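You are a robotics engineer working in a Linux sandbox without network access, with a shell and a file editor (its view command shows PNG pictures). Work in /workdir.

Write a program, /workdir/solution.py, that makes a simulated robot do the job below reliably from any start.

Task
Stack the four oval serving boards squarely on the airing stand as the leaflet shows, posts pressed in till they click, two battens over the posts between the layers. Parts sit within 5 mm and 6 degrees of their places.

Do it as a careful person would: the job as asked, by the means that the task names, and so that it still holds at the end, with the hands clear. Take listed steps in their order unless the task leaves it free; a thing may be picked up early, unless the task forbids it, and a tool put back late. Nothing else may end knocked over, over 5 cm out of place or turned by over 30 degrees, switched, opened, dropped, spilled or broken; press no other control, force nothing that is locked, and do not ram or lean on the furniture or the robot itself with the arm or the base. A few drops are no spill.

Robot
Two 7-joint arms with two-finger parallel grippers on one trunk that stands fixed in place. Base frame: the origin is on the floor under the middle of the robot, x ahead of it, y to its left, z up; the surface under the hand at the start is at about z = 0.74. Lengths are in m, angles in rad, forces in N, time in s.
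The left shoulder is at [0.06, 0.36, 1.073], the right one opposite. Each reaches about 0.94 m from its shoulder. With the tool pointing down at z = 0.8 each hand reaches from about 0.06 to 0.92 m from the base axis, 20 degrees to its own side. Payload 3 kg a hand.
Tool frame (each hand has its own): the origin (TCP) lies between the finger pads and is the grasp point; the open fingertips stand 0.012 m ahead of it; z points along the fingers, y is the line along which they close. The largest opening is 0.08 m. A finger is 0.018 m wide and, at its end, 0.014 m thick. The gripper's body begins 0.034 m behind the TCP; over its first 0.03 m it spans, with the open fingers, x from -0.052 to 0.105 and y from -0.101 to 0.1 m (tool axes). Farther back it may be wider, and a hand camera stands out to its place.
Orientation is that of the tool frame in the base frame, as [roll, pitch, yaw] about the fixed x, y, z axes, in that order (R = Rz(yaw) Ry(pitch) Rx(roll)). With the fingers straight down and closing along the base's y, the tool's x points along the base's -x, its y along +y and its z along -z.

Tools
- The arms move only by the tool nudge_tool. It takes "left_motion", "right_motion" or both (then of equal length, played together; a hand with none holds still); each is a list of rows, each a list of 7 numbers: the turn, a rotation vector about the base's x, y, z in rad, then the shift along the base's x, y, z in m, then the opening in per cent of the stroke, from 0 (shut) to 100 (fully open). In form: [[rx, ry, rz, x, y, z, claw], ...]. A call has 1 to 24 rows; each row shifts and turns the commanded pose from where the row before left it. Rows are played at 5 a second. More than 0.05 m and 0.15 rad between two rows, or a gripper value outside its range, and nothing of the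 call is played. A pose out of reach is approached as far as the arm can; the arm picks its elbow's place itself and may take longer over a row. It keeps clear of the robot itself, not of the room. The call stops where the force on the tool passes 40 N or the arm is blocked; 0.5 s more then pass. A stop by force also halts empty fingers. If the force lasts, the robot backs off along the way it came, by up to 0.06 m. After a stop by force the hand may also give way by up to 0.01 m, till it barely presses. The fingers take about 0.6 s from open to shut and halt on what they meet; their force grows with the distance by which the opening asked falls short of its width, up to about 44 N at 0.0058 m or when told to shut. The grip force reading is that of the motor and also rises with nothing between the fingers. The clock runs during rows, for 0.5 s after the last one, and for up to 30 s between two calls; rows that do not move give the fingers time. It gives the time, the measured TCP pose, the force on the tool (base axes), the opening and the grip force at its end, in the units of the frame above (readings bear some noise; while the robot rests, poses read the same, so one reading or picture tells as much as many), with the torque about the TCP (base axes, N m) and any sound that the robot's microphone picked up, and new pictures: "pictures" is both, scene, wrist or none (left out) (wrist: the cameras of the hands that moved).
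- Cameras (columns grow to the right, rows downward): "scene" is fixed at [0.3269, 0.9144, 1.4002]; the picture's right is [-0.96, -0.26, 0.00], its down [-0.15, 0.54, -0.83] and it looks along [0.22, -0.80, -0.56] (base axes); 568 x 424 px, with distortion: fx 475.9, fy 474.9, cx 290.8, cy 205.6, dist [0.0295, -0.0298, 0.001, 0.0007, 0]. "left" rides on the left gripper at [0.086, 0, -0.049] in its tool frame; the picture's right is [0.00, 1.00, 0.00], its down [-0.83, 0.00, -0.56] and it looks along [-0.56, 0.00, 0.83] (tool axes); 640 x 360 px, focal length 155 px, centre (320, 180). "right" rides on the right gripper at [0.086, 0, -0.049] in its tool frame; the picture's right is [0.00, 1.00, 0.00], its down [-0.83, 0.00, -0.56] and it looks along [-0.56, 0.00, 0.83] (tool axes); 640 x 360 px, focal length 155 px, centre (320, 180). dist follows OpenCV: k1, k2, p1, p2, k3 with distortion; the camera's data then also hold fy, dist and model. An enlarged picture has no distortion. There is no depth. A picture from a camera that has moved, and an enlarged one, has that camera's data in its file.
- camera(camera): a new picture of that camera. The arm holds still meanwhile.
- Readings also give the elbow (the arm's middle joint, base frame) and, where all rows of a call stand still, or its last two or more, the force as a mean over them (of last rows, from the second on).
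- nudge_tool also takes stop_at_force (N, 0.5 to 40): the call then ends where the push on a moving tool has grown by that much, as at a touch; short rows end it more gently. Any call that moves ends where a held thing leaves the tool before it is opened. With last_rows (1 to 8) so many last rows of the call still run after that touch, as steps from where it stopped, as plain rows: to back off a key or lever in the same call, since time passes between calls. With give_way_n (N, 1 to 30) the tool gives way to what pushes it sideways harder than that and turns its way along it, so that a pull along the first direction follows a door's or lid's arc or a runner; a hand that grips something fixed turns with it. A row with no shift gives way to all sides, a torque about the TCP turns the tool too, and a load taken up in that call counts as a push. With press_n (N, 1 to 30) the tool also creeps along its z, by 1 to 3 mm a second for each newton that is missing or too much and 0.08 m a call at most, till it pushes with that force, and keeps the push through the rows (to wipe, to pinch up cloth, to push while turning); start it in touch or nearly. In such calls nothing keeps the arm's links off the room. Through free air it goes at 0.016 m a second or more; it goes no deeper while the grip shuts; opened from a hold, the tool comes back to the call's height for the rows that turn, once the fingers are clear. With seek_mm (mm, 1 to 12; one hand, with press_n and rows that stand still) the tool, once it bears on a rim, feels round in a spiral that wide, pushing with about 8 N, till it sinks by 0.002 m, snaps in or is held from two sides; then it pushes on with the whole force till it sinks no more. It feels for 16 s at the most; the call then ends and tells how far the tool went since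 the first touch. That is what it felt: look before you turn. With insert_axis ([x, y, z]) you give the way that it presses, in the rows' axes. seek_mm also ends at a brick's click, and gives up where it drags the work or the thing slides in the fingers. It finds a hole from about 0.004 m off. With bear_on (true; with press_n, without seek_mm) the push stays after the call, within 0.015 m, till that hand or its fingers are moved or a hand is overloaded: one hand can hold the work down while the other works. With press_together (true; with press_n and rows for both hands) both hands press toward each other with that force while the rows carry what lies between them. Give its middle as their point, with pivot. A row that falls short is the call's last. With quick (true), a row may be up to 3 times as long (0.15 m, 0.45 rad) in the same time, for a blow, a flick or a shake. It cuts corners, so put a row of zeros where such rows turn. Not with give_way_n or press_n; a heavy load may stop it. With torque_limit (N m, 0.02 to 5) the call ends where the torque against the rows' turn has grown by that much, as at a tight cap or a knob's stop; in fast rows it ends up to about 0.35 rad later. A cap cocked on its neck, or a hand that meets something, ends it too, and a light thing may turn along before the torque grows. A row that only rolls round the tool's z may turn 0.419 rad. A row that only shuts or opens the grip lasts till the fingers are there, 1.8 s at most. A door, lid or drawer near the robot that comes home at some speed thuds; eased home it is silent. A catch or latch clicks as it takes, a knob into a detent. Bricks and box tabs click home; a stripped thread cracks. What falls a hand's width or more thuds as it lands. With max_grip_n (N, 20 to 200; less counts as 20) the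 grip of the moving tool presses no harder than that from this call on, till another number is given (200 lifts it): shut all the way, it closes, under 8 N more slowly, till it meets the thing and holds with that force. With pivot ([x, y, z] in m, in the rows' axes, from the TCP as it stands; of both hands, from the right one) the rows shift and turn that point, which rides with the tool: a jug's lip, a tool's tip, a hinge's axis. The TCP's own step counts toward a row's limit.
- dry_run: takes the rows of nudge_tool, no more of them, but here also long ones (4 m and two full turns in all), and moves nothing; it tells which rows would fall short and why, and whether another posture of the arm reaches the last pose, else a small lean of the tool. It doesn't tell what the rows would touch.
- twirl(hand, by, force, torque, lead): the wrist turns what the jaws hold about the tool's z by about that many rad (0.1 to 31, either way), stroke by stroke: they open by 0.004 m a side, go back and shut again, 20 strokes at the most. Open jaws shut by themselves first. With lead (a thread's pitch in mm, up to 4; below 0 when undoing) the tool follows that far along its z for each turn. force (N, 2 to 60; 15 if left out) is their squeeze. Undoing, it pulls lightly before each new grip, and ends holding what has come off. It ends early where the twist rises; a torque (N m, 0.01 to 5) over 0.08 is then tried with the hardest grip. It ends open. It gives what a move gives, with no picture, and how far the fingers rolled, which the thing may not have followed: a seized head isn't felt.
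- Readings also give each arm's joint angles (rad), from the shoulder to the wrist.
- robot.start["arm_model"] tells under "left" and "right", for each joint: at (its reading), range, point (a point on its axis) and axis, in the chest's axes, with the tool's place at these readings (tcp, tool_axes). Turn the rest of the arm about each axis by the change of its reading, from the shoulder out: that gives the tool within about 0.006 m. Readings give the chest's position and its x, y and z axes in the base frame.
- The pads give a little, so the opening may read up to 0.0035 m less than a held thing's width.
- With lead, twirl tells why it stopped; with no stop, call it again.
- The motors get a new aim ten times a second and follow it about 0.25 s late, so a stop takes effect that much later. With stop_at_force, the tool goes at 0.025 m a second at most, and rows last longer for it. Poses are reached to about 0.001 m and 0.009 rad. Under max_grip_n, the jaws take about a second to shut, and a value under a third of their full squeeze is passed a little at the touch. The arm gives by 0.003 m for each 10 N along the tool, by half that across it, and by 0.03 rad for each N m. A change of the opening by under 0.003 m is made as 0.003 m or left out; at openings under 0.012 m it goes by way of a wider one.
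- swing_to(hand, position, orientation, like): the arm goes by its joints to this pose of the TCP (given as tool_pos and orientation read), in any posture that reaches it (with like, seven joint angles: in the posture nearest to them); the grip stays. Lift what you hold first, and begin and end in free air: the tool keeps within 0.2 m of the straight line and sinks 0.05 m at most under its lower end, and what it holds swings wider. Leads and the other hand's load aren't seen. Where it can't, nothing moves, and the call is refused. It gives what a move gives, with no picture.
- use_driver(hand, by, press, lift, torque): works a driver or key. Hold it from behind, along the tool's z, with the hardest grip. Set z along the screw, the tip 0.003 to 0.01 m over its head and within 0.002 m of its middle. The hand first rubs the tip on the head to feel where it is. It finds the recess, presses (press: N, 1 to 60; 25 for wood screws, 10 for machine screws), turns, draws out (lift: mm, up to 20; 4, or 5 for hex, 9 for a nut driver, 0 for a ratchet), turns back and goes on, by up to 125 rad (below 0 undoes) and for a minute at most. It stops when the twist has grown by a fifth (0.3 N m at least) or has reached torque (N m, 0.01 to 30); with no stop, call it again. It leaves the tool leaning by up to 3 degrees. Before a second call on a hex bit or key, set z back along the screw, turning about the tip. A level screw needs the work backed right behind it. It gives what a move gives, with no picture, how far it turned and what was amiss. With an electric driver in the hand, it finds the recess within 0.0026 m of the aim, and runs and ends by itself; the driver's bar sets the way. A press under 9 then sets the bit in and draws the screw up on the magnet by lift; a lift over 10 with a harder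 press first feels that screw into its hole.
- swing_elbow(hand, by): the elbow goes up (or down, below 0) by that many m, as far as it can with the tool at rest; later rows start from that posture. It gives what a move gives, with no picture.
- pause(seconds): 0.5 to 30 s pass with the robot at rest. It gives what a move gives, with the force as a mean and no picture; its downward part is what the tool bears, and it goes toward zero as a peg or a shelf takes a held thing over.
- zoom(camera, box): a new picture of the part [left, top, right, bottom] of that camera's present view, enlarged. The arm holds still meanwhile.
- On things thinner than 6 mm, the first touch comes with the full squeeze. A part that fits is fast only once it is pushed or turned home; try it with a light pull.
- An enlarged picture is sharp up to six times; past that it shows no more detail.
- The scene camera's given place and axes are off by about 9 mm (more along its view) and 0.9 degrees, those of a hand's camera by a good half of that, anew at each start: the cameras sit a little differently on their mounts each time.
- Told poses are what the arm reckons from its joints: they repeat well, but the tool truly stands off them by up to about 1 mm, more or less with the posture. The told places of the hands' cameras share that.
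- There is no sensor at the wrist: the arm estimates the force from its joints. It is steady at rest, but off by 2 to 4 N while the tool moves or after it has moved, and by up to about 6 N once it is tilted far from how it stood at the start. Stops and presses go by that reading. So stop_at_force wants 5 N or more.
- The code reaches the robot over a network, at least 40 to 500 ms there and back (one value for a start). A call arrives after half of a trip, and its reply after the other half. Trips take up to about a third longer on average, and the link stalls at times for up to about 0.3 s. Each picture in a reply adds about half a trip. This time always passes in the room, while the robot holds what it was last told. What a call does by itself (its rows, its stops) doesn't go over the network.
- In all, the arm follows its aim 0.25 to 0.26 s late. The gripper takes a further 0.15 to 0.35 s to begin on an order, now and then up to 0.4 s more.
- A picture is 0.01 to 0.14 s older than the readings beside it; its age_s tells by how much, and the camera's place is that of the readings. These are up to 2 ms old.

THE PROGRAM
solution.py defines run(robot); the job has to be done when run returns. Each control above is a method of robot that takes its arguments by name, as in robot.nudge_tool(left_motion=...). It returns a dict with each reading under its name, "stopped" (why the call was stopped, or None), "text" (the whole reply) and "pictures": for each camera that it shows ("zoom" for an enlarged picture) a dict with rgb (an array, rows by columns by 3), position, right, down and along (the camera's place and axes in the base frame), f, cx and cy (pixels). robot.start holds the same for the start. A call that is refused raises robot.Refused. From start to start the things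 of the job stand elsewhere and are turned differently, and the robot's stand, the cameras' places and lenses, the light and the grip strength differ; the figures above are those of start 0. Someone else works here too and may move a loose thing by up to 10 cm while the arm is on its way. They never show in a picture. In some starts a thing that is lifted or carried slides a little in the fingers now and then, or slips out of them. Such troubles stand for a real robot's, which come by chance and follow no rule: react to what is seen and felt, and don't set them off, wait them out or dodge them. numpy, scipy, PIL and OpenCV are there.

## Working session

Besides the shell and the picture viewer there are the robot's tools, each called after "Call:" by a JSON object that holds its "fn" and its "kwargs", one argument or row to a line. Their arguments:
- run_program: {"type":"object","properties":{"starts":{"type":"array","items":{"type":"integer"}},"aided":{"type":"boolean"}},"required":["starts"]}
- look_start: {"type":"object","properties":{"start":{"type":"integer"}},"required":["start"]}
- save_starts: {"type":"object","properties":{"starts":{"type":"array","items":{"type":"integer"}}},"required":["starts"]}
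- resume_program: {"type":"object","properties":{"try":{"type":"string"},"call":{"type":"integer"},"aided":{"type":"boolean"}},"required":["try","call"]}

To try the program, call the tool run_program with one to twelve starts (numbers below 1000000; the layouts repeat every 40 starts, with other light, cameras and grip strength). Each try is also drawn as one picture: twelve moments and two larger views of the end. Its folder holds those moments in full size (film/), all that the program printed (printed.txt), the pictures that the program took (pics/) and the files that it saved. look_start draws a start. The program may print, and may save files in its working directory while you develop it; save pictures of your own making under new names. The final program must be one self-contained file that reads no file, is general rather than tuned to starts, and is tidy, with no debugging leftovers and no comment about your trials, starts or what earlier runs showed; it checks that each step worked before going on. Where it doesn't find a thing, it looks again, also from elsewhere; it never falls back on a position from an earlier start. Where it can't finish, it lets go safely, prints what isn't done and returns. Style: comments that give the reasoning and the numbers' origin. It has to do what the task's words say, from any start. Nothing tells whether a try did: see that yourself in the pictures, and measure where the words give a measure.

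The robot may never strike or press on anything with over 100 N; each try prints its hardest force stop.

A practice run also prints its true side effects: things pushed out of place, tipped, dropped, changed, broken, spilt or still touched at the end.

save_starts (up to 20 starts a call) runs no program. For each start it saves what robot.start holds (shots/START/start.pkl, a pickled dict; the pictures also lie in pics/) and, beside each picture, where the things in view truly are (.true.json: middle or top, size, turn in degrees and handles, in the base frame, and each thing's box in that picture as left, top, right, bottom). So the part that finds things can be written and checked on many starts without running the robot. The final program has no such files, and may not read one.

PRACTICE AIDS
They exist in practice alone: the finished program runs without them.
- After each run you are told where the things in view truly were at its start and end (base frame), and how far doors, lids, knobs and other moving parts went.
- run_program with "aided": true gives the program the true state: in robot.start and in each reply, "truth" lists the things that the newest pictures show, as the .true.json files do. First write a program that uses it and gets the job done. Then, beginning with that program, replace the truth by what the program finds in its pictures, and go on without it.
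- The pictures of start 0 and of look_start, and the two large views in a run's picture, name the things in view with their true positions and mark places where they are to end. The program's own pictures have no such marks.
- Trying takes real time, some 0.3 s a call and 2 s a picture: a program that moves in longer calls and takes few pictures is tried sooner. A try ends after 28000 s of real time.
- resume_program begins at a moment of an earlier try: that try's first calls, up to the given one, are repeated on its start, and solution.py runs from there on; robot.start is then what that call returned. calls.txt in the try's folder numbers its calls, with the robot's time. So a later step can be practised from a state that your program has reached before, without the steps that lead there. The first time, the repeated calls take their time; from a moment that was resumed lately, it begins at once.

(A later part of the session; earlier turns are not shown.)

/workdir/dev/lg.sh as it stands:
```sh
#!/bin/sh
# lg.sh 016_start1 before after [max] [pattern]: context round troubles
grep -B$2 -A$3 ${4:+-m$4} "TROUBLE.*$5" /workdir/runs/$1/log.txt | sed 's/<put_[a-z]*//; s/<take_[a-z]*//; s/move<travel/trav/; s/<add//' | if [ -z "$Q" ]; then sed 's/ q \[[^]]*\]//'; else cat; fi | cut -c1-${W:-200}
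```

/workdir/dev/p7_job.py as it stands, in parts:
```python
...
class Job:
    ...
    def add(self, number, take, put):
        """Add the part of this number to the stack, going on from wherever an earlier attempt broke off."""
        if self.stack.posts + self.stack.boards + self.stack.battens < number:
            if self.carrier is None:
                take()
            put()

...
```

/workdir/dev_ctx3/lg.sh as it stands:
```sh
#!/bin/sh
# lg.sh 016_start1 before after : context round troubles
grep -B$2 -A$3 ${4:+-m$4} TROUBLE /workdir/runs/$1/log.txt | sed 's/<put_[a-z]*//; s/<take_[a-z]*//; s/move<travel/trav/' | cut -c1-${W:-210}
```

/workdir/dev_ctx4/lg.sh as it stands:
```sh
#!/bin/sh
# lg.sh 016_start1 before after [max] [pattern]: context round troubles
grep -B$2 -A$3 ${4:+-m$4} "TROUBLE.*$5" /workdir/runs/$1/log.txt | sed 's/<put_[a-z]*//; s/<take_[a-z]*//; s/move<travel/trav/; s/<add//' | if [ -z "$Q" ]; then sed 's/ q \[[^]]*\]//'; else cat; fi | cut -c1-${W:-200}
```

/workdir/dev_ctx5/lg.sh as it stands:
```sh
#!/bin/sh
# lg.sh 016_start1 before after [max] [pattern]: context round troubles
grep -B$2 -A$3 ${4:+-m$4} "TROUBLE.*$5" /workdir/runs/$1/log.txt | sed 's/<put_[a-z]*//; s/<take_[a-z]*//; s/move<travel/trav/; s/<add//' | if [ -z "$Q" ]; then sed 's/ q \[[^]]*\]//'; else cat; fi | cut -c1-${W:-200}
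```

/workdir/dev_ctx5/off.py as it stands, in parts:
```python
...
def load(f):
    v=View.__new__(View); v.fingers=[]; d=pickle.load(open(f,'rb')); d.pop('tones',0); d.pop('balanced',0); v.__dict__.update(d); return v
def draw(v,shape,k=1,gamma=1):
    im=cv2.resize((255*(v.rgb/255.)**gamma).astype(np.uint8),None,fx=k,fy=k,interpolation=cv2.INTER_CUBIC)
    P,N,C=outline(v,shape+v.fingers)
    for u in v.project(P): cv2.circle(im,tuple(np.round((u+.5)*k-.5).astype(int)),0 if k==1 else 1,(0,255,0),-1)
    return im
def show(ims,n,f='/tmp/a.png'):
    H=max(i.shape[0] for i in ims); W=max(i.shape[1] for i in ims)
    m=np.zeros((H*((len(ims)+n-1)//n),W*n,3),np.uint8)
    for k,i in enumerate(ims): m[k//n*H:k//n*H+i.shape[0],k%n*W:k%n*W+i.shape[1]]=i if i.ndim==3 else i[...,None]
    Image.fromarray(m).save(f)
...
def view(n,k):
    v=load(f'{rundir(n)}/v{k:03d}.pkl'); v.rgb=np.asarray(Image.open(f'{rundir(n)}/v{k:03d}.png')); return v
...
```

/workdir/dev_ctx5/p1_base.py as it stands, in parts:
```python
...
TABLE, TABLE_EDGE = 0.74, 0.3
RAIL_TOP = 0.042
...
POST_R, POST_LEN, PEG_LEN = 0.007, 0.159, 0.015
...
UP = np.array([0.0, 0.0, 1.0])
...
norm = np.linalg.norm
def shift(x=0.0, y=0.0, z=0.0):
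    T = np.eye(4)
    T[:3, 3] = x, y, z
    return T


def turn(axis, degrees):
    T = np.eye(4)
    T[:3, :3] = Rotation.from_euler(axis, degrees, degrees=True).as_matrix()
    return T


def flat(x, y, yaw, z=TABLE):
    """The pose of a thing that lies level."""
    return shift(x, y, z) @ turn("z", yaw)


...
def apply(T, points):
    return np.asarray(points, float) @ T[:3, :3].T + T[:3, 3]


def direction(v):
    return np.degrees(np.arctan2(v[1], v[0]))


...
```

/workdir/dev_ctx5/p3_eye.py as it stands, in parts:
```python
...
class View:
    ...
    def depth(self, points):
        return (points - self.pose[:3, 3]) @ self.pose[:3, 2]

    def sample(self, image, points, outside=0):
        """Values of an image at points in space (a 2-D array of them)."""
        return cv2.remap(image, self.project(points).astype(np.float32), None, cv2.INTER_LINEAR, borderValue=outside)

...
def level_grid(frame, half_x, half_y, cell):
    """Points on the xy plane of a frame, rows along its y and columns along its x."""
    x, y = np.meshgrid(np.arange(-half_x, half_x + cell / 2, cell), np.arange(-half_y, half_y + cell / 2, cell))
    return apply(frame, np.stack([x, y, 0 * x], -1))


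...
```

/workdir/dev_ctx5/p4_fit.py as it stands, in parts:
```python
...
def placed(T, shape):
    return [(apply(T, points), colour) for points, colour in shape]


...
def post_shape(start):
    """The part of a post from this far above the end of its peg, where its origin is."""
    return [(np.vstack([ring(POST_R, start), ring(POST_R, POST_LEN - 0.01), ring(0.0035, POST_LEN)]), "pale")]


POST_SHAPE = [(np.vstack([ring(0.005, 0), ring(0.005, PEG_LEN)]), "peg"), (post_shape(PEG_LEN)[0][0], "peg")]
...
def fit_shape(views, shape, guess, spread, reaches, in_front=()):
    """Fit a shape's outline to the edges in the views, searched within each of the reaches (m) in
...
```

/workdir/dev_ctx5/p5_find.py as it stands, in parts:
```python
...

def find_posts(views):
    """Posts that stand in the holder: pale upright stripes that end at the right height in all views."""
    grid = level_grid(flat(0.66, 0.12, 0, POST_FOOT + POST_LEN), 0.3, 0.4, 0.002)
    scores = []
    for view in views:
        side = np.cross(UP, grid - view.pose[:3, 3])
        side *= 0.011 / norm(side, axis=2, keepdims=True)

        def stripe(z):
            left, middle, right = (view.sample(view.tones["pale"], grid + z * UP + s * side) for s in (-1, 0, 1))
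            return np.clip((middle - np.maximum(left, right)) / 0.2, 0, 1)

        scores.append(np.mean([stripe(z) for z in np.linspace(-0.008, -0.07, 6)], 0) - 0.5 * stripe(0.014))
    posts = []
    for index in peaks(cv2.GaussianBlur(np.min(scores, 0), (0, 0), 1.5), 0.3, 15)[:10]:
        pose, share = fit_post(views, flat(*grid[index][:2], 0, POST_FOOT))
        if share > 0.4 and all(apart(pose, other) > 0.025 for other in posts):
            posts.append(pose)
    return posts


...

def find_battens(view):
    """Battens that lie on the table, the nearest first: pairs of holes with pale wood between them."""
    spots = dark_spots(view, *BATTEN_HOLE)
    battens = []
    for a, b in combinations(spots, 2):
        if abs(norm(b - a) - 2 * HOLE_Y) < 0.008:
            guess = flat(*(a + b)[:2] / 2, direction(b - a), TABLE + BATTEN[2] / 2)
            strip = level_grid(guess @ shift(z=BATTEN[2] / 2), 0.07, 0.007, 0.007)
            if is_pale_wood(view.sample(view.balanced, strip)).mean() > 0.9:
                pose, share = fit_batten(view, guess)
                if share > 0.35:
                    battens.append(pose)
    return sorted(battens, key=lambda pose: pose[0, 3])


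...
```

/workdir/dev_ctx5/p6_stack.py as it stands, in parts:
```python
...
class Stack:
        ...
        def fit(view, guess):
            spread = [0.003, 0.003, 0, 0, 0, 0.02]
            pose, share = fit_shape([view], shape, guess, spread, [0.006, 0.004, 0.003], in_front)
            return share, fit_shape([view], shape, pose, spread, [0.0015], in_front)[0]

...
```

Call:
{"fn": "run_program", "kwargs": {
  "starts": [17,21,11,28,23,39,8,13],
  "aided": true
}}

```text
start 17: the program ran to its end; ended at 174 s after 130 calls; force stops 0; side effects: none; picture: runs/023_start17/film.png
truly, at the start (base frame, m): airing stand middle [0.571, 0.104, 0.761], turned -89.0 degrees; oval serving board middle [0.445, 0.55, 0.832], turned -117.0 degrees; spacer batten middle [0.43, -0.188, 0.75], turned -169.0 degrees; spacer batten middle [0.543, -0.143, 0.75], turned -166.0 degrees; oval serving board middle [0.497, 0.524, 0.832], turned -117.0 degrees; spacer batten middle [0.633, -0.213, 0.75], turned -179.0 degrees; spacer batten middle [0.69, -0.189, 0.75], turned -180.0 degrees; oval serving board middle [0.549, 0.499, 0.832], turned -117.0 degrees; spacer batten middle [0.739, -0.151, 0.75], turned -176.0 degrees; spacer batten middle [0.8, -0.168, 0.75], turned 178.0 degrees; oval serving board middle [0.601, 0.473, 0.832], turned -117.0 degrees; corner post middle [0.803, 0.322, 0.826], turned 69.0 degrees; corner post middle [0.785, 0.275, 0.826], turned 69.0 degrees; corner post middle [0.767, 0.228, 0.826], turned 69.0 degrees; corner post middle [0.749, 0.182, 0.826], turned 69.0 degrees; glass tube middle [0.595, -0.405, 0.818], turned 90.0 degrees
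truly, at the end (base frame, m): airing stand middle [0.57, 0.104, 0.761], turned -89.0 degrees; oval serving board middle [0.445, 0.55, 0.832], turned -117.0 degrees; spacer batten middle [0.43, -0.188, 0.75], turned -169.0 degrees; spacer batten middle [0.543, -0.143, 0.75], turned -166.0 degrees; oval serving board middle [0.497, 0.524, 0.832], turned -117.0 degrees; spacer batten middle [0.633, -0.213, 0.75], turned -179.0 degrees; spacer batten middle [0.69, -0.189, 0.75], turned -180.0 degrees; oval serving board middle [0.549, 0.499, 0.832], turned -117.0 degrees; spacer batten middle [0.739, -0.151, 0.75], turned -176.0 degrees; spacer batten middle [0.8, -0.168, 0.75], turned 178.0 degrees; oval serving board middle [0.601, 0.473, 0.832], turned -117.0 degrees; corner post middle [0.806, 0.32, 0.827], turned 71.0 degrees; corner post middle [0.482, 0.188, 0.847], turned 69.0 degrees; corner post middle [0.774, 0.218, 0.831], turned 124.0 degrees; corner post middle [0.748, 0.189, 0.827], turned 84.0 degrees; board holder middle [0.522, 0.512, 0.777], turned -117.0 degrees

start 21: the program ran to its end; ended at 204 s after 131 calls; force stops 0; side effects: none; picture: runs/023_start21/film.png
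truly, at the start (base frame, m): airing stand middle [0.567, 0.11, 0.761], turned -87.0 degrees; oval serving board middle [0.49, 0.53, 0.832], turned -109.0 degrees; spacer batten middle [0.496, -0.184, 0.75], turned -179.0 degrees; spacer batten middle [0.565, -0.204, 0.75], turned -179.0 degrees; oval serving board middle [0.545, 0.512, 0.832], turned -109.0 degrees; spacer batten middle [0.609, -0.174, 0.75], turned 180.0 degrees; spacer batten middle [0.68, -0.214, 0.75], turned -175.0 degrees; oval serving board middle [0.6, 0.493, 0.832], turned -109.0 degrees; spacer batten middle [0.751, -0.144, 0.75], turned -178.0 degrees; spacer batten middle [0.796, -0.17, 0.75], turned -180.0 degrees; oval serving board middle [0.655, 0.475, 0.832], turned -109.0 degrees; corner post middle [0.773, 0.27, 0.826], turned 77.0 degrees; corner post middle [0.762, 0.221, 0.826], turned 77.0 degrees; corner post middle [0.751, 0.172, 0.826], turned 77.0 degrees; corner post middle [0.74, 0.123, 0.826], turned 77.0 degrees; glass tube middle [0.595, -0.405, 0.818], turned 90.0 degrees
truly, at the end (base frame, m): airing stand middle [0.567, 0.11, 0.761], turned -87.0 degrees; oval serving board middle [0.49, 0.53, 0.832], turned -109.0 degrees; spacer batten middle [0.496, -0.184, 0.75], turned -179.0 degrees; spacer batten middle [0.565, -0.204, 0.75], turned -179.0 degrees; oval serving board middle [0.545, 0.512, 0.832], turned -109.0 degrees; spacer batten middle [0.609, -0.174, 0.75], turned 180.0 degrees; spacer batten middle [0.68, -0.214, 0.75], turned -175.0 degrees; oval serving board middle [0.6, 0.493, 0.832], turned -109.0 degrees; spacer batten middle [0.751, -0.144, 0.75], turned -178.0 degrees; spacer batten middle [0.796, -0.17, 0.75], turned -180.0 degrees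; oval serving board middle [0.655, 0.475, 0.832], turned -109.0 degrees; corner post middle [0.664, 0.288, 0.747], turned 91.0 degrees; corner post middle [0.774, 0.221, 0.826], turned 127.0 degrees; corner post middle [0.764, 0.171, 0.826], turned 94.0 degrees; corner post middle [0.753, 0.122, 0.827], turned 123.0 degrees; glass tube middle [0.595, -0.405, 0.818], turned 90.0 degrees

start 11: the program ran to its end; ended at 221 s after 134 calls; force stops 0; side effects: none; picture: runs/023_start11/film.png
truly, at the start (base frame, m): airing stand middle [0.641, 0.127, 0.761], turned -94.0 degrees; oval serving board middle [0.56, 0.47, 0.832], turned -104.0 degrees; spacer batten middle [0.527, -0.113, 0.75], turned 176.0 degrees; spacer batten middle [0.601, -0.182, 0.75], turned -180.0 degrees; oval serving board middle [0.616, 0.456, 0.832], turned -104.0 degrees; spacer batten middle [0.676, -0.153, 0.75], turned -172.0 degrees; spacer batten middle [0.732, -0.17, 0.75], turned 180.0 degrees; oval serving board middle [0.672, 0.442, 0.832], turned -104.0 degrees; spacer batten middle [0.788, -0.141, 0.75], turned -176.0 degrees; spacer batten middle [0.839, -0.164, 0.75], turned 180.0 degrees; oval serving board middle [0.729, 0.428, 0.832], turned -104.0 degrees; corner post middle [0.837, 0.203, 0.826], turned 87.0 degrees; corner post middle [0.834, 0.153, 0.826], turned 87.0 degrees; corner post middle [0.832, 0.103, 0.826], turned 87.0 degrees; corner post middle [0.83, 0.053, 0.826], turned 87.0 degrees; glass tube middle [0.645, -0.405, 0.818], turned 90.0 degrees
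truly, at the end (base frame, m): airing stand middle [0.641, 0.127, 0.761], turned -94.0 degrees; oval serving board middle [0.56, 0.47, 0.832], turned -104.0 degrees; spacer batten middle [0.527, -0.113, 0.75], turned 176.0 degrees; spacer batten middle [0.601, -0.182, 0.75], turned -180.0 degrees; oval serving board middle [0.616, 0.456, 0.832], turned -104.0 degrees; spacer batten middle [0.676, -0.153, 0.75], turned -172.0 degrees; spacer batten middle [0.732, -0.17, 0.75], turned 180.0 degrees; oval serving board middle [0.672, 0.442, 0.832], turned -104.0 degrees; spacer batten middle [0.788, -0.141, 0.75], turned -176.0 degrees; spacer batten middle [0.839, -0.164, 0.75], turned 180.0 degrees; oval serving board middle [0.729, 0.428, 0.832], turned -104.0 degrees; corner post middle [0.837, 0.202, 0.826], turned 87.0 degrees; corner post middle [0.834, 0.153, 0.826], turned 87.0 degrees; corner post middle [0.56, 0.217, 0.847], turned 75.0 degrees; corner post middle [0.829, 0.053, 0.827], turned 66.0 degrees; glass tube middle [0.645, -0.405, 0.818], turned 90.0 degrees

start 28: the program ran to its end; ended at 180 s after 131 calls; force stops 0; side effects: none; picture: runs/023_start28/film.png
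truly, at the start (base frame, m): airing stand middle [0.631, 0.148, 0.761], turned -162.0 degrees; oval serving board middle [0.564, 0.587, 0.832], turned -108.0 degrees; spacer batten middle [0.435, -0.085, 0.75], turned 169.0 degrees; spacer batten middle [0.595, -0.139, 0.75], turned 173.0 degrees; oval serving board middle [0.619, 0.568, 0.832], turned -108.0 degrees; spacer batten middle [0.677, -0.109, 0.75], turned -179.0 degrees; spacer batten middle [0.732, -0.12, 0.75], turned 180.0 degrees; oval serving board middle [0.674, 0.55, 0.832], turned -108.0 degrees; spacer batten middle [0.796, -0.17, 0.75], turned 178.0 degrees; spacer batten middle [0.844, -0.102, 0.75], turned -178.0 degrees; oval serving board middle [0.729, 0.531, 0.832], turned -108.0 degrees; corner post middle [0.856, 0.363, 0.826], turned 83.0 degrees; corner post middle [0.85, 0.313, 0.826], turned 83.0 degrees; corner post middle [0.844, 0.263, 0.826], turned 83.0 degrees; corner post middle [0.838, 0.214, 0.826], turned 83.0 degrees; glass tube middle [0.645, -0.355, 0.818], turned 90.0 degrees
truly, at the end (base frame, m): airing stand middle [0.63, 0.147, 0.761], turned -161.0 degrees; oval serving board middle [0.564, 0.587, 0.832], turned -108.0 degrees; spacer batten middle [0.435, -0.085, 0.75], turned 169.0 degrees; spacer batten middle [0.595, -0.139, 0.75], turned 173.0 degrees; oval serving board middle [0.619, 0.568, 0.832], turned -108.0 degrees; spacer batten middle [0.677, -0.109, 0.75], turned -179.0 degrees; spacer batten middle [0.732, -0.12, 0.75], turned 180.0 degrees; oval serving board middle [0.674, 0.55, 0.832], turned -108.0 degrees; spacer batten middle [0.796, -0.17, 0.75], turned 178.0 degrees; spacer batten middle [0.844, -0.102, 0.75], turned -178.0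 degrees; oval serving board middle [0.729, 0.531, 0.832], turned -108.0 degrees; corner post middle [0.857, 0.363, 0.826], turned 69.0 degrees; corner post middle [0.578, 0.037, 0.847], turned 54.0 degrees; corner post middle [0.844, 0.263, 0.827], turned 82.0 degrees; corner post middle [0.846, 0.204, 0.827], turned 98.0 degrees; brass knob middle [0.564, -0.385, 0.752], turned 90.0 degrees
a post has slid in the fingers

start 23: the program ran to its end; ended at 176 s after 130 calls; force stops 0; side effects: none; picture: runs/023_start23/film.png
truly, at the start (base frame, m): airing stand middle [0.561, 0.126, 0.761], turned -90.0 degrees; oval serving board middle [0.468, 0.467, 0.832], turned -107.0 degrees; spacer batten middle [0.427, -0.119, 0.75], turned 162.0 degrees; spacer batten middle [0.535, -0.112, 0.75], turned 174.0 degrees; oval serving board middle [0.524, 0.451, 0.832], turned -107.0 degrees; spacer batten middle [0.624, -0.161, 0.75], turned -175.0 degrees; spacer batten middle [0.692, -0.154, 0.75], turned 177.0 degrees; oval serving board middle [0.579, 0.434, 0.832], turned -107.0 degrees; spacer batten middle [0.751, -0.169, 0.75], turned -179.0 degrees; spacer batten middle [0.795, -0.181, 0.75], turned -180.0 degrees; oval serving board middle [0.635, 0.417, 0.832], turned -107.0 degrees; corner post middle [0.743, 0.205, 0.826], turned 96.0 degrees; corner post middle [0.748, 0.155, 0.826], turned 96.0 degrees; corner post middle [0.753, 0.105, 0.826], turned 96.0 degrees; corner post middle [0.758, 0.055, 0.826], turned 96.0 degrees; glass tube middle [0.595, -0.405, 0.818], turned 90.0 degrees
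truly, at the end (base frame, m): airing stand middle [0.561, 0.126, 0.761], turned -90.0 degrees; oval serving board middle [0.468, 0.467, 0.832], turned -107.0 degrees; spacer batten middle [0.427, -0.119, 0.75], turned 162.0 degrees; spacer batten middle [0.535, -0.112, 0.75], turned 174.0 degrees; oval serving board middle [0.524, 0.451, 0.832], turned -107.0 degrees; spacer batten middle [0.624, -0.161, 0.75], turned -175.0 degrees; spacer batten middle [0.692, -0.154, 0.75], turned 177.0 degrees; oval serving board middle [0.579, 0.434, 0.832], turned -107.0 degrees; spacer batten middle [0.751, -0.169, 0.75], turned -179.0 degrees; spacer batten middle [0.795, -0.181, 0.75], turned -180.0 degrees; oval serving board middle [0.635, 0.417, 0.832], turned -107.0 degrees; corner post middle [0.725, 0.332, 0.747], turned 169.0 degrees; corner post middle [0.474, 0.211, 0.847], turned 110.0 degrees; corner post middle [0.753, 0.105, 0.826], turned 96.0 degrees; corner post middle [0.758, 0.056, 0.826], turned 113.0 degrees; glass tube middle [0.595, -0.405, 0.818], turned 90.0 degrees

start 39: the program ran to its end; ended at 177 s after 135 calls; force stops 0; side effects: none; picture: runs/023_start39/film.png
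truly, at the start (base frame, m): airing stand middle [0.58, 0.268, 0.761], turned -90.0 degrees; oval serving board middle [0.66, 0.606, 0.832], turned -107.0 degrees; spacer batten middle [0.445, -0.072, 0.75], turned -145.0 degrees; spacer batten middle [0.57, -0.058, 0.75], turned -174.0 degrees; oval serving board middle [0.715, 0.589, 0.832], turned -107.0 degrees; spacer batten middle [0.634, -0.066, 0.75], turned -179.0 degrees; spacer batten middle [0.692, -0.043, 0.75], turned 180.0 degrees; oval serving board middle [0.771, 0.572, 0.832], turned -107.0 degrees; spacer batten middle [0.738, -0.051, 0.75], turned -180.0 degrees; spacer batten middle [0.786, -0.074, 0.75], turned 177.0 degrees; oval serving board middle [0.826, 0.556, 0.832], turned -107.0 degrees; corner post middle [0.751, 0.277, 0.826], turned 85.0 degrees; corner post middle [0.747, 0.227, 0.826], turned 85.0 degrees; corner post middle [0.743, 0.177, 0.826], turned 85.0 degrees; corner post middle [0.738, 0.128, 0.826], turned 85.0 degrees; glass tube middle [0.595, -0.305, 0.818], turned 90.0 degrees
truly, at the end (base frame, m): airing stand middle [0.58, 0.268, 0.761], turned -90.0 degrees; oval serving board middle [0.66, 0.606, 0.832], turned -107.0 degrees; spacer batten middle [0.445, -0.072, 0.75], turned -145.0 degrees; spacer batten middle [0.57, -0.058, 0.75], turned -174.0 degrees; oval serving board middle [0.715, 0.589, 0.832], turned -107.0 degrees; spacer batten middle [0.634, -0.066, 0.75], turned -179.0 degrees; spacer batten middle [0.692, -0.043, 0.75], turned 180.0 degrees; oval serving board middle [0.771, 0.572, 0.832], turned -107.0 degrees; spacer batten middle [0.738, -0.051, 0.75], turned -180.0 degrees; spacer batten middle [0.786, -0.074, 0.75], turned 177.0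 degrees; oval serving board middle [0.826, 0.556, 0.832], turned -107.0 degrees; corner post middle [0.751, 0.277, 0.826], turned 86.0 degrees; corner post middle [0.695, 0.198, 0.82], turned 85.0 degrees; corner post middle [0.743, 0.178, 0.826], turned 85.0 degrees; corner post middle [0.739, 0.128, 0.826], turned 71.0 degrees; tube rail middle [0.529, -0.57, 0.747], turned -89.0 degrees
the left arm was stopped on its way

start 8: the program ran to its end; ended at 220 s after 136 calls; force stops 0; side effects: none; picture: runs/023_start8/film.png
truly, at the start (base frame, m): airing stand middle [0.661, 0.169, 0.761], turned -82.0 degrees; oval serving board middle [0.695, 0.511, 0.832], turned -104.0 degrees; spacer batten middle [0.537, -0.098, 0.75], turned 165.0 degrees; spacer batten middle [0.605, -0.121, 0.75], turned -180.0 degrees; oval serving board middle [0.751, 0.497, 0.832], turned -104.0 degrees; spacer batten middle [0.653, -0.131, 0.75], turned -180.0 degrees; spacer batten middle [0.728, -0.076, 0.75], turned 175.0 degrees; oval serving board middle [0.808, 0.483, 0.832], turned -104.0 degrees; spacer batten middle [0.798, -0.115, 0.75], turned -180.0 degrees; spacer batten middle [0.846, -0.11, 0.75], turned 179.0 degrees; oval serving board middle [0.864, 0.47, 0.832], turned -104.0 degrees; corner post middle [0.829, 0.26, 0.826], turned 90.0 degrees; corner post middle [0.829, 0.21, 0.826], turned 90.0 degrees; corner post middle [0.829, 0.16, 0.826], turned 90.0 degrees; corner post middle [0.829, 0.11, 0.826], turned 90.0 degrees; glass tube middle [0.645, -0.355, 0.818], turned 90.0 degrees
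truly, at the end (base frame, m): airing stand middle [0.661, 0.169, 0.761], turned -82.0 degrees; oval serving board middle [0.695, 0.511, 0.832], turned -104.0 degrees; spacer batten middle [0.537, -0.098, 0.75], turned 165.0 degrees; spacer batten middle [0.605, -0.121, 0.75], turned -180.0 degrees; oval serving board middle [0.751, 0.497, 0.832], turned -104.0 degrees; spacer batten middle [0.653, -0.131, 0.75], turned -180.0 degrees; spacer batten middle [0.728, -0.076, 0.75], turned 175.0 degrees; oval serving board middle [0.808, 0.483, 0.832], turned -104.0 degrees; spacer batten middle [0.798, -0.115, 0.75], turned -180.0 degrees; spacer batten middle [0.846, -0.11, 0.75], turned 179.0 degrees; oval serving board middle [0.864, 0.47, 0.832], turned -104.0 degrees; corner post middle [0.828, 0.26, 0.826], turned 95.0 degrees; corner post middle [0.564, 0.241, 0.847], turned 72.0 degrees; corner post middle [0.829, 0.16, 0.827], turned 90.0 degrees; corner post middle [0.829, 0.11, 0.826], turned 90.0 degrees; brass knob middle [0.564, -0.385, 0.752], turned 90.0 degrees
a post has slid in the fingers
a post has slid in the fingers

start 13: the program ran to its end; ended at 211 s after 126 calls; force stops 0; side effects: none; picture: runs/023_start13/film.png
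truly, at the start (base frame, m): airing stand middle [0.654, 0.051, 0.761], turned -88.0 degrees; oval serving board middle [0.57, 0.396, 0.832], turned -92.0 degrees; spacer batten middle [0.535, -0.283, 0.75], turned 157.0 degrees; spacer batten middle [0.631, -0.202, 0.75], turned -179.0 degrees; oval serving board middle [0.628, 0.394, 0.832], turned -92.0 degrees; spacer batten middle [0.686, -0.295, 0.75], turned -180.0 degrees; spacer batten middle [0.732, -0.27, 0.75], turned 180.0 degrees; oval serving board middle [0.686, 0.392, 0.832], turned -92.0 degrees; spacer batten middle [0.777, -0.231, 0.75], turned 177.0 degrees; spacer batten middle [0.843, -0.259, 0.75], turned -174.0 degrees; oval serving board middle [0.744, 0.39, 0.832], turned -92.0 degrees; corner post middle [0.813, 0.15, 0.826], turned 90.0 degrees; corner post middle [0.813, 0.1, 0.826], turned 90.0 degrees; corner post middle [0.812, 0.05, 0.826], turned 90.0 degrees; corner post middle [0.812, 0.0, 0.826], turned 90.0 degrees; board holder middle [0.656, 0.393, 0.777], turned -92.0 degrees
truly, at the end (base frame, m): airing stand middle [0.653, 0.052, 0.761], turned -88.0 degrees; oval serving board middle [0.57, 0.396, 0.832], turned -92.0 degrees; spacer batten middle [0.535, -0.283, 0.75], turned 157.0 degrees; spacer batten middle [0.631, -0.202, 0.75], turned -179.0 degrees; oval serving board middle [0.628, 0.394, 0.832], turned -92.0 degrees; spacer batten middle [0.686, -0.295, 0.75], turned -180.0 degrees; spacer batten middle [0.732, -0.27, 0.75], turned 180.0 degrees; oval serving board middle [0.686, 0.392, 0.832], turned -92.0 degrees; spacer batten middle [0.777, -0.231, 0.75], turned 177.0 degrees; spacer batten middle [0.843, -0.259, 0.75], turned -174.0 degrees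; oval serving board middle [0.744, 0.39, 0.832], turned -92.0 degrees; corner post middle [0.813, 0.15, 0.826], turned 89.0 degrees; corner post middle [0.564, 0.133, 0.847], turned 70.0 degrees; corner post middle [0.813, 0.05, 0.827], turned 89.0 degrees; corner post middle [0.812, 0.0, 0.826], turned 92.0 degrees; glass tube middle [0.645, -0.505, 0.818], turned 90.0 degrees
```

```bash
cd /workdir
python3 - <<'E'
exec(open('/workdir/dev/off.py').read())
for d in sorted(glob.glob('runs/023_*')):
    for k,s in enumerate(pickle.load(open(d+'/scenes.pkl','rb'))):
        print(d[14:],k,s['views'],s['placed'],[(t['centre'],t['tilt']) if t['tilt']>2 else '.' for t in s['posts']])
S=pickle.load(open('runs/023_start21/scenes.pkl','rb'))
show([view('23.21',k).rgb for k in S[-1]['views']],2)
E
W=170 dev/lg.sh 023_start39 4 2 1
```

```text
11 0 [9, 10, 11, 12] 0 ['.', '.', '.', '.']
11 1 [20, 21, 22, 23] 1 ['.', '.', '.', '.']
11 2 [25, 26, 27, 28] 1 ['.', '.', '.', '.']
11 3 [30, 31, 32, 33] 1 ['.', '.', '.', '.']
13 0 [9, 10, 11, 12] 0 ['.', '.', '.', '.']
13 1 [18, 19, 20, 21] 1 ['.', '.', '.', '.']
13 2 [23, 24, 25, 26] 1 ['.', '.', '.', '.']
13 3 [28, 29, 30, 31] 1 ['.', '.', '.', '.']
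17 0 [9, 10, 11, 12] 0 ['.', '.', '.', '.']
17 1 [18, 19, 20, 21] 1 ['.', '.', '.', ([0.752, 0.175, 0.827], 9)]
17 2 [23, 24, 25, 26] 1 ['.', '.', '.', ([0.755, 0.174, 0.827], 10)]
17 3 [28, 29, 30, 31] 1 [([0.806, 0.32, 0.827], 8), '.', ([0.774, 0.218, 0.831], 15), '.']
21 0 [9, 10, 11, 12] 0 ['.', '.', '.', '.']
21 1 [14, 15, 16, 17] 0 ['.', '.', '.', '.']
21 2 [19, 20, 21, 22] 0 [([0.664, 0.288, 0.747], 90), '.', '.', '.', '.', '.']
21 3 [24, 25, 26, 27] 0 [([0.664, 0.288, 0.747], 90), '.', '.', '.']
21 4 [29, 30, 31, 32] 0 [([0.664, 0.288, 0.747], 90), '.', '.', '.']
23 0 [9, 10, 11, 12] 0 ['.', '.', '.', '.']
23 1 [18, 19, 20, 21] 1 ['.', '.', '.', '.', '.']
23 2 [23, 24, 25, 26] 1 ['.', '.', '.', '.', '.']
23 3 [28, 29, 30, 31] 1 [([0.725, 0.332, 0.747], 90), '.', '.', '.']
28 0 [9, 10, 11, 12] 0 ['.', '.', '.', '.']
28 1 [18, 19, 20, 21] 1 ['.', '.', '.', ([0.846, 0.204, 0.827], 10)]
28 2 [23, 24, 25, 26] 1 ['.', '.', '.', ([0.846, 0.204, 0.827], 10)]
28 3 [28, 29, 30, 31] 1 ['.', '.', '.', ([0.846, 0.204, 0.827], 10)]
39 0 [9, 10, 11, 12] 0 ['.', '.', '.', '.']
39 1 [14, 15, 16, 17] 0 ['.', '.', '.', '.']
39 2 [19, 20, 21, 22] 0 ['.', '.', '.', '.']
39 3 [24, 25, 26, 27] 0 ['.', '.', '.', '.']
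39 4 [29, 30, 31, 32] 0 ['.', '.', '.', '.', '.']
8 0 [9, 10, 11, 12] 0 ['.', '.', '.', '.']
8 1 [18, 19, 20, 21] 1 ['.', '.', '.', '.']
8 2 [23, 24, 25, 26] 1 ['.', '.', '.', '.']
8 3 [28, 29, 30, 31] 1 ['.', '.', '.', '.']
61.3 l 12 feel<close_on 7 p [0.7384, 0.1289, 0.8893] F [-0.4, 1.4, 2.6] op 0.0299 
63.4 l 2 grip<close_on p [0.7384, 0.1288, 0.8894] F [-0.6, 1.3, 5.1] op 0.014 
64.6 l 3 move<<module> p [0.7381, 0.1279, 0.9146] F [-0.7, 1.5, 2.4] op 0.014 
65.8 l 3 move<<module><_run_code p [0.7386, 0.1289, 1.028] F [-0.3, 0.2, 1.9] op 0.0 ['stopped in row 3 (left hand): the held thing left the tool; the commanded pose is n
TROUBLE the left arm was stopped on its way move<<module><_run_code
66.8 l 2 grip<recover<<module> p [0.7386, 0.1284, 1.0281] F [-0.5, 0.3, 1.6] op 0.0 
67.9 l 2 move<rise<park p [0.7384, 0.1283, 1.0898] F [-1.6, -0.6, 1.5] op 0.0 
```

View /tmp/a.png

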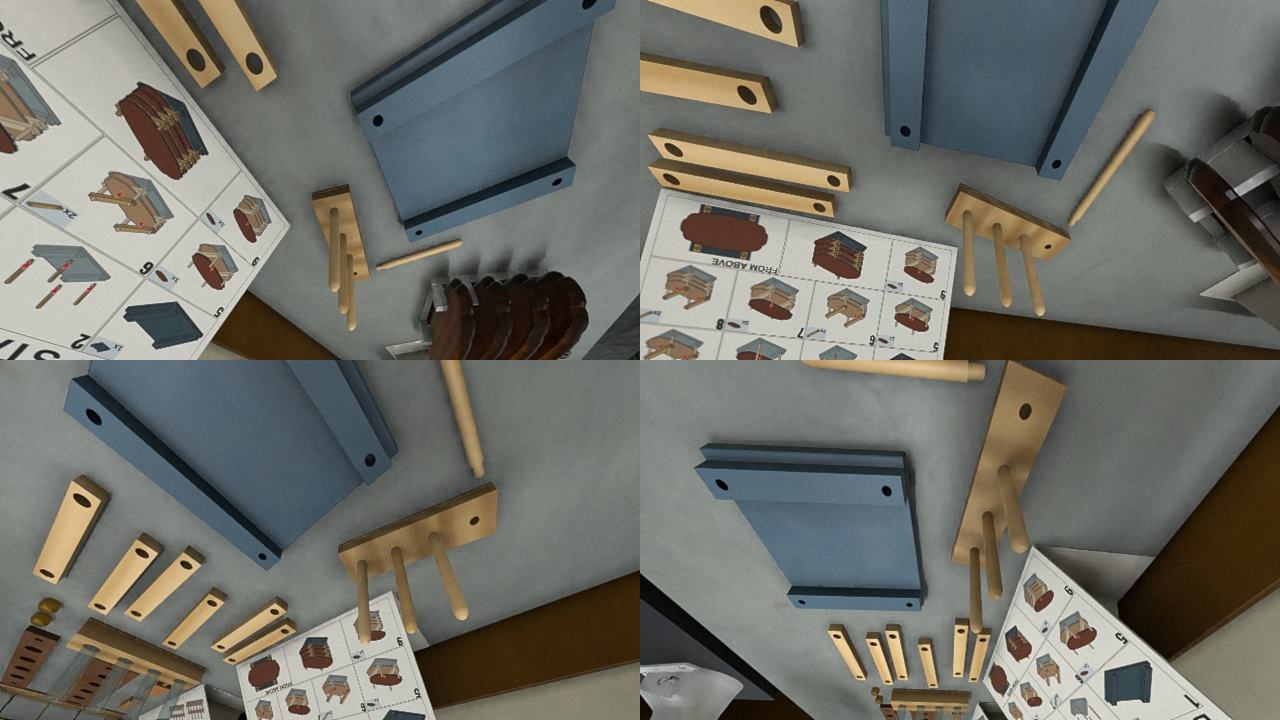

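```bash
cd /workdir; python3 - <<'E'
p='dev/p5_find.py'; s=open(p).read()
old=s[s.index("def find_posts(views):"):s.index("def find_battens(view):")]
new='''def inside_wood(view, points):
    """How far points in space (a 2-D array of them) lie inside the pale wood of a picture, and how far
    anything does within a post's radius of them (m). Outside the picture both are infinite."""
    r, g, b = cv2.split(view.balanced)
    inside = cv2.distanceTransform(np.uint8((r > 1.3 * b) & (g > 0.66 * r) & (r > 0.3)), cv2.DIST_L2, 5)
    size = 1 + 2 * round(POST_R * view.f / 0.3)
    nearby = cv2.dilate(inside, cv2.getStructuringElement(cv2.MORPH_ELLIPSE, (size, size)))
    scale = np.maximum(view.depth(points), 0.01) / view.f
    return [view.sample(image, points, outside=1e9) * scale for image in (inside, nearby)]


def find_posts(views, middle):
    """Posts near a place, whether they stand, lean or lie. A point of a post's axis is inside pale
    wood in every view, and in two views at least that wood is no thicker than a post."""
    grid = level_grid(flat(*middle[:2], 0), 0.26, 0.26, 0.004)
    grid = np.vstack([grid + z * UP for z in np.arange(POST_R, 0.19, 0.004)])
    inside, nearby = np.moveaxis([inside_wood(view, grid) for view in views], 1, 0)
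    points = grid[(inside.min(0) > 0.004) & (np.sum(nearby < 0.009, 0) >= 2)]
    posts = []
    for _ in range(12):
        if len(points) < 12:
            break
        near = longest_row(points)
        guess, points = post_through(views, points[near]), points[~near]
        fits = [fit_post(views, pose) for pose in (guess, guess @ shift(z=POST_LEN) @ turn("x", 180)) if pose[2, 2] > -0.5]
        pose, share = max(fits, key=lambda fit: peg_shows(views, fit[0]))
        ends = apply(pose, [[0, 0, 0], [0, 0, POST_LEN]])
        supported = TABLE - 0.003 < ends[:, 2].min() < TABLE + RAIL_TOP + 0.015
        if share > 0.3 and supported and all(norm(ends - apply(other, [[0, 0, 0], [0, 0, POST_LEN]])) > 0.02 for other in posts):
            posts.append(pose)
    return posts


def longest_row(points):
    """Which of the points lie along the line, a post long at most, that they cover most of."""
    pairs = points[np.random.default_rng(0).integers(len(points), size=(1500, 2))]
    best, most = np.ones(len(points), bool), 0
    for a, b in pairs[np.abs(norm(pairs[:, 1] - pairs[:, 0], axis=1) - 0.09) < 0.06]:
        along = (points - (a + b) / 2) @ (b - a) / norm(b - a)
        aside = norm(np.cross(points - a, b - a), axis=1) / norm(b - a)
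        covered = len(np.unique(np.round(along[(aside < 0.003) & (np.abs(along) < POST_LEN / 2)] / 0.005)))
        if covered > most:
            best, most = (aside < 0.006) & (np.abs(along) < 0.12), covered
    return best


def post_through(views, points):
    """A post along a row of points, its top the upper end, shifted to where the wood ends."""
    middle = points.mean(0)
    axis = np.linalg.svd(points - middle, full_matrices=False)[2][0]
    axis *= np.sign(axis[2])
    steps = np.arange(-0.2, 0.2, 0.002)
    line = middle + steps[:, None] * axis
    wood = np.min([inside_wood(view, line[None])[0][0] for view in views], 0) > 0.001
    profile = np.r_[[-0.5 * (axis[2] < 0.5)] * 8, [1] * 80, [-1] * 8]      # a standing post's foot may be in the holder
    foot = line[8 + np.correlate(wood - 0.5, profile).argmax()]
    return shift(*foot) @ turn("z", direction(axis)) @ turn("y", np.degrees(np.arccos(axis[2])))


def peg_shows(views, post):
    """How much thinner the wood is at the peg than at the other end."""
    ends = apply(post, [[[0, 0, 0.008], [0, 0, 0.012], [0, 0, POST_LEN - 0.008], [0, 0, POST_LEN - 0.012]]])
    return np.min([inside_wood(view, ends)[0][0] for view in views], 0).clip(0, POST_R) @ [-1, -1, 1, 1]


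def fit_post(views, guess):
    """From its upper part, which shows against the table even when it stands in the holder."""
    upper = placed(shift(z=-0.12), post_shape(0.04))
    pose, share = fit_shape(views, upper, guess @ shift(z=0.12), [0.004, 0.004, 0.004, 0.04, 0.04, 0], [0.006, 0.004, 0.002])
    return pose @ shift(z=-0.12), share


'''
s=s.replace(old,new); open(p,'w').write(s)
E
cat > dev/t12.py <<'E'
exec(open('/workdir/dev/off.py').read())
run=sys.argv[1]; only=sys.argv[2:]
for d in sorted(glob.glob(f'runs/{run}_*')):
    st=d[14:]
    for k,s in enumerate(pickle.load(open(d+'/scenes.pkl','rb'))):
        if only and f'{st}.{k}' not in only: continue
        V=[view(f'{int(run)}.{st}',n) for n in s['views']]
        t0=time.time(); P=find_posts(V,s.get('target',s['stand'][:3,3]+[.17,0,0])); t0=time.time()-t0
        C=np.array([t['centre'] for t in s['posts']]); out=[]; hit=set()
        for p in P:
            c=apply(p,[0,0,POST_LEN/2]); j=norm(C-c,axis=1).argmin(); e=norm(C[j]-c)*1000
            tilt=np.degrees(np.arccos(p[2,2]))
            if e<12: hit.add(j)
            out.append('%s%.1f/%.0f(%d)/%.2f'%('' if e<12 else 'GHOST',e,tilt,s['posts'][j]['tilt'],fit_post(V,p)[1]))
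        miss=[list(C[j]) for j in range(len(C)) if min([norm(C[j]-C[i]) for i in hit]+[1])>.005 and abs(C[j][2]-.847)>.002]
        print(st,k,'%.1fs'%t0,*out,*(['MISS',np.array(miss).tolist()] if miss else []))
        if only: show([draw(v,sum([placed(p,POST_SHAPE) for p in P],[])) for v in V],2)
E
python3 dev/t12.py 023
```

```text
11 0 1.0s 0.8/0(0)/0.74 1.3/0(0)/0.66 1.6/0(0)/0.68 1.1/0(0)/0.58
11 1 1.0s 1.6/0(0)/0.74 2.0/0(0)/0.69 1.0/0(0)/0.68
11 2 0.9s 1.3/0(0)/0.74 1.6/0(0)/0.68 1.0/1(1)/0.62
11 3 0.9s 1.4/0(0)/0.73 1.7/0(0)/0.69 0.9/1(1)/0.67 0.7/0(0)/0.91
13 0 0.9s 1.3/0(0)/0.65 1.3/0(0)/0.69 1.9/1(0)/0.72 1.7/0(0)/0.61
13 1 0.9s 0.8/0(0)/0.64 1.2/0(0)/0.69 2.2/0(0)/0.72 GHOST182.4/58(0)/0.29
13 2 0.8s 1.2/0(0)/0.66 1.1/0(0)/0.65 2.0/1(0)/0.72
13 3 0.9s 1.0/0(0)/0.64 1.2/0(0)/0.69 1.4/0(0)/0.73 GHOST175.5/54(0)/0.26
17 0 0.9s 1.9/0(0)/0.66 2.2/0(0)/0.62 2.4/1(0)/0.65 MISS [[0.803, 0.322, 0.826]]
17 1 0.8s 1.2/9(9)/0.72 2.0/0(0)/0.62 MISS [[0.803, 0.325, 0.826]]
17 2 0.9s 1.9/10(10)/0.76 2.7/0(0)/0.60 MISS [[0.803, 0.326, 0.827]]
17 3 0.7s 1.6/1(0)/0.62 1.8/15(15)/0.72 MISS [[0.806, 0.32, 0.827]]
21 0 0.9s 2.6/0(0)/0.60 3.2/1(0)/0.58 2.9/1(0)/0.60 3.0/1(0)/0.68
21 1 0.9s 2.8/0(0)/0.66 2.8/1(0)/0.59 2.6/0(0)/0.62 3.2/1(0)/0.70
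21 2 1.0s 3.0/90(90)/0.80 3.1/1(0)/0.68 3.0/1(1)/0.49 2.9/1(0)/0.68
21 3 1.1s 2.8/90(90)/0.80 3.0/0(0)/0.73 3.2/1(0)/0.68 2.3/1(1)/0.66
21 4 0.9s 3.0/90(90)/0.75 2.6/0(0)/0.67 2.7/1(0)/0.69 3.1/1(0)/0.68
23 0 0.8s 0.9/0(0)/0.68 1.7/0(0)/0.73 0.9/0(0)/0.66 1.2/0(0)/0.68 GHOST168.3/56(0)/0.25
23 1 0.8s 0.6/1(0)/0.51 1.5/0(0)/0.71 1.1/0(0)/0.69
23 2 0.9s 1.4/0(0)/0.66 1.7/1(0)/0.75 1.4/0(0)/0.66
23 3 0.8s 2.1/0(0)/0.70 GHOST18.7/87(90)/0.84 1.4/0(0)/0.68 MISS [[0.725, 0.332, 0.747]]
28 0 0.9s 1.2/0(0)/0.79 1.9/1(0)/0.72 1.9/0(0)/0.72 MISS [[0.856, 0.363, 0.826]]
28 1 0.8s 1.0/10(10)/0.81 1.7/0(0)/0.76 1.4/0(0)/0.92 2.7/1(0)/0.90
28 2 0.9s 1.2/10(10)/0.82 1.7/0(0)/0.70 1.0/0(0)/0.93 2.2/0(1)/0.89
28 3 1.0s 1.2/10(10)/0.82 1.4/1(1)/0.77 3.0/1(0)/0.90 1.0/0(0)/0.91
39 0 1.0s 0.7/0(0)/0.68 1.0/0(0)/0.51 1.5/0(0)/0.54 1.2/0(0)/0.57
39 1 1.0s 0.8/0(0)/0.67 1.1/0(0)/0.54 2.2/0(0)/0.51 1.2/0(0)/0.58 GHOST182.2/73(0)/0.33
39 2 1.0s 1.1/0(0)/0.57 0.7/0(0)/0.72 1.6/0(0)/0.54 GHOST14.7/2(0)/0.37 0.9/0(0)/0.55 GHOST27.7/41(0)/0.34
39 3 1.1s 1.1/0(0)/0.59 0.5/0(0)/0.70 1.6/0(0)/0.55 GHOST20.6/2(0)/0.36 1.4/1(0)/0.54 GHOST27.8/42(0)/0.35
39 4 1.0s 1.0/0(0)/0.59 1.1/0(0)/0.72 1.1/0(0)/0.56 1.3/1(0)/0.53 GHOST32.9/51(0)/0.29
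8 0 1.0s 1.4/0(0)/0.66 0.9/0(0)/0.64 0.9/0(0)/0.63 2.3/1(0)/0.64
8 1 0.9s 1.1/0(0)/0.66 2.7/0(0)/0.64 1.5/0(0)/0.62
8 2 0.8s 1.2/0(0)/0.65 2.7/0(0)/0.64 0.8/1(0)/0.63
8 3 0.9s 2.5/0(0)/0.64 2.1/0(0)/0.66 1.1/0(0)/0.60
```

```bash
cd /workdir; python3 dev/t12.py 023 17.0; cp /tmp/a.png /tmp/b.png; python3 dev/t12.py 023 39.4; python3 - <<'E'
from PIL import Image
a=Image.open('/tmp/a.png'); b=Image.open('/tmp/b.png'); m=Image.new('RGB',(1280,1440)); m.paste(b,(0,0)); m.paste(a,(0,720)); m.save('/tmp/a.png')
E
```

```text
17 0 1.0s 1.9/0(0)/0.66 2.2/0(0)/0.62 2.4/1(0)/0.65 MISS [[0.803, 0.322, 0.826]]
39 4 1.1s 1.0/0(0)/0.59 1.1/0(0)/0.72 1.1/0(0)/0.56 1.3/1(0)/0.53 GHOST32.9/51(0)/0.29
```

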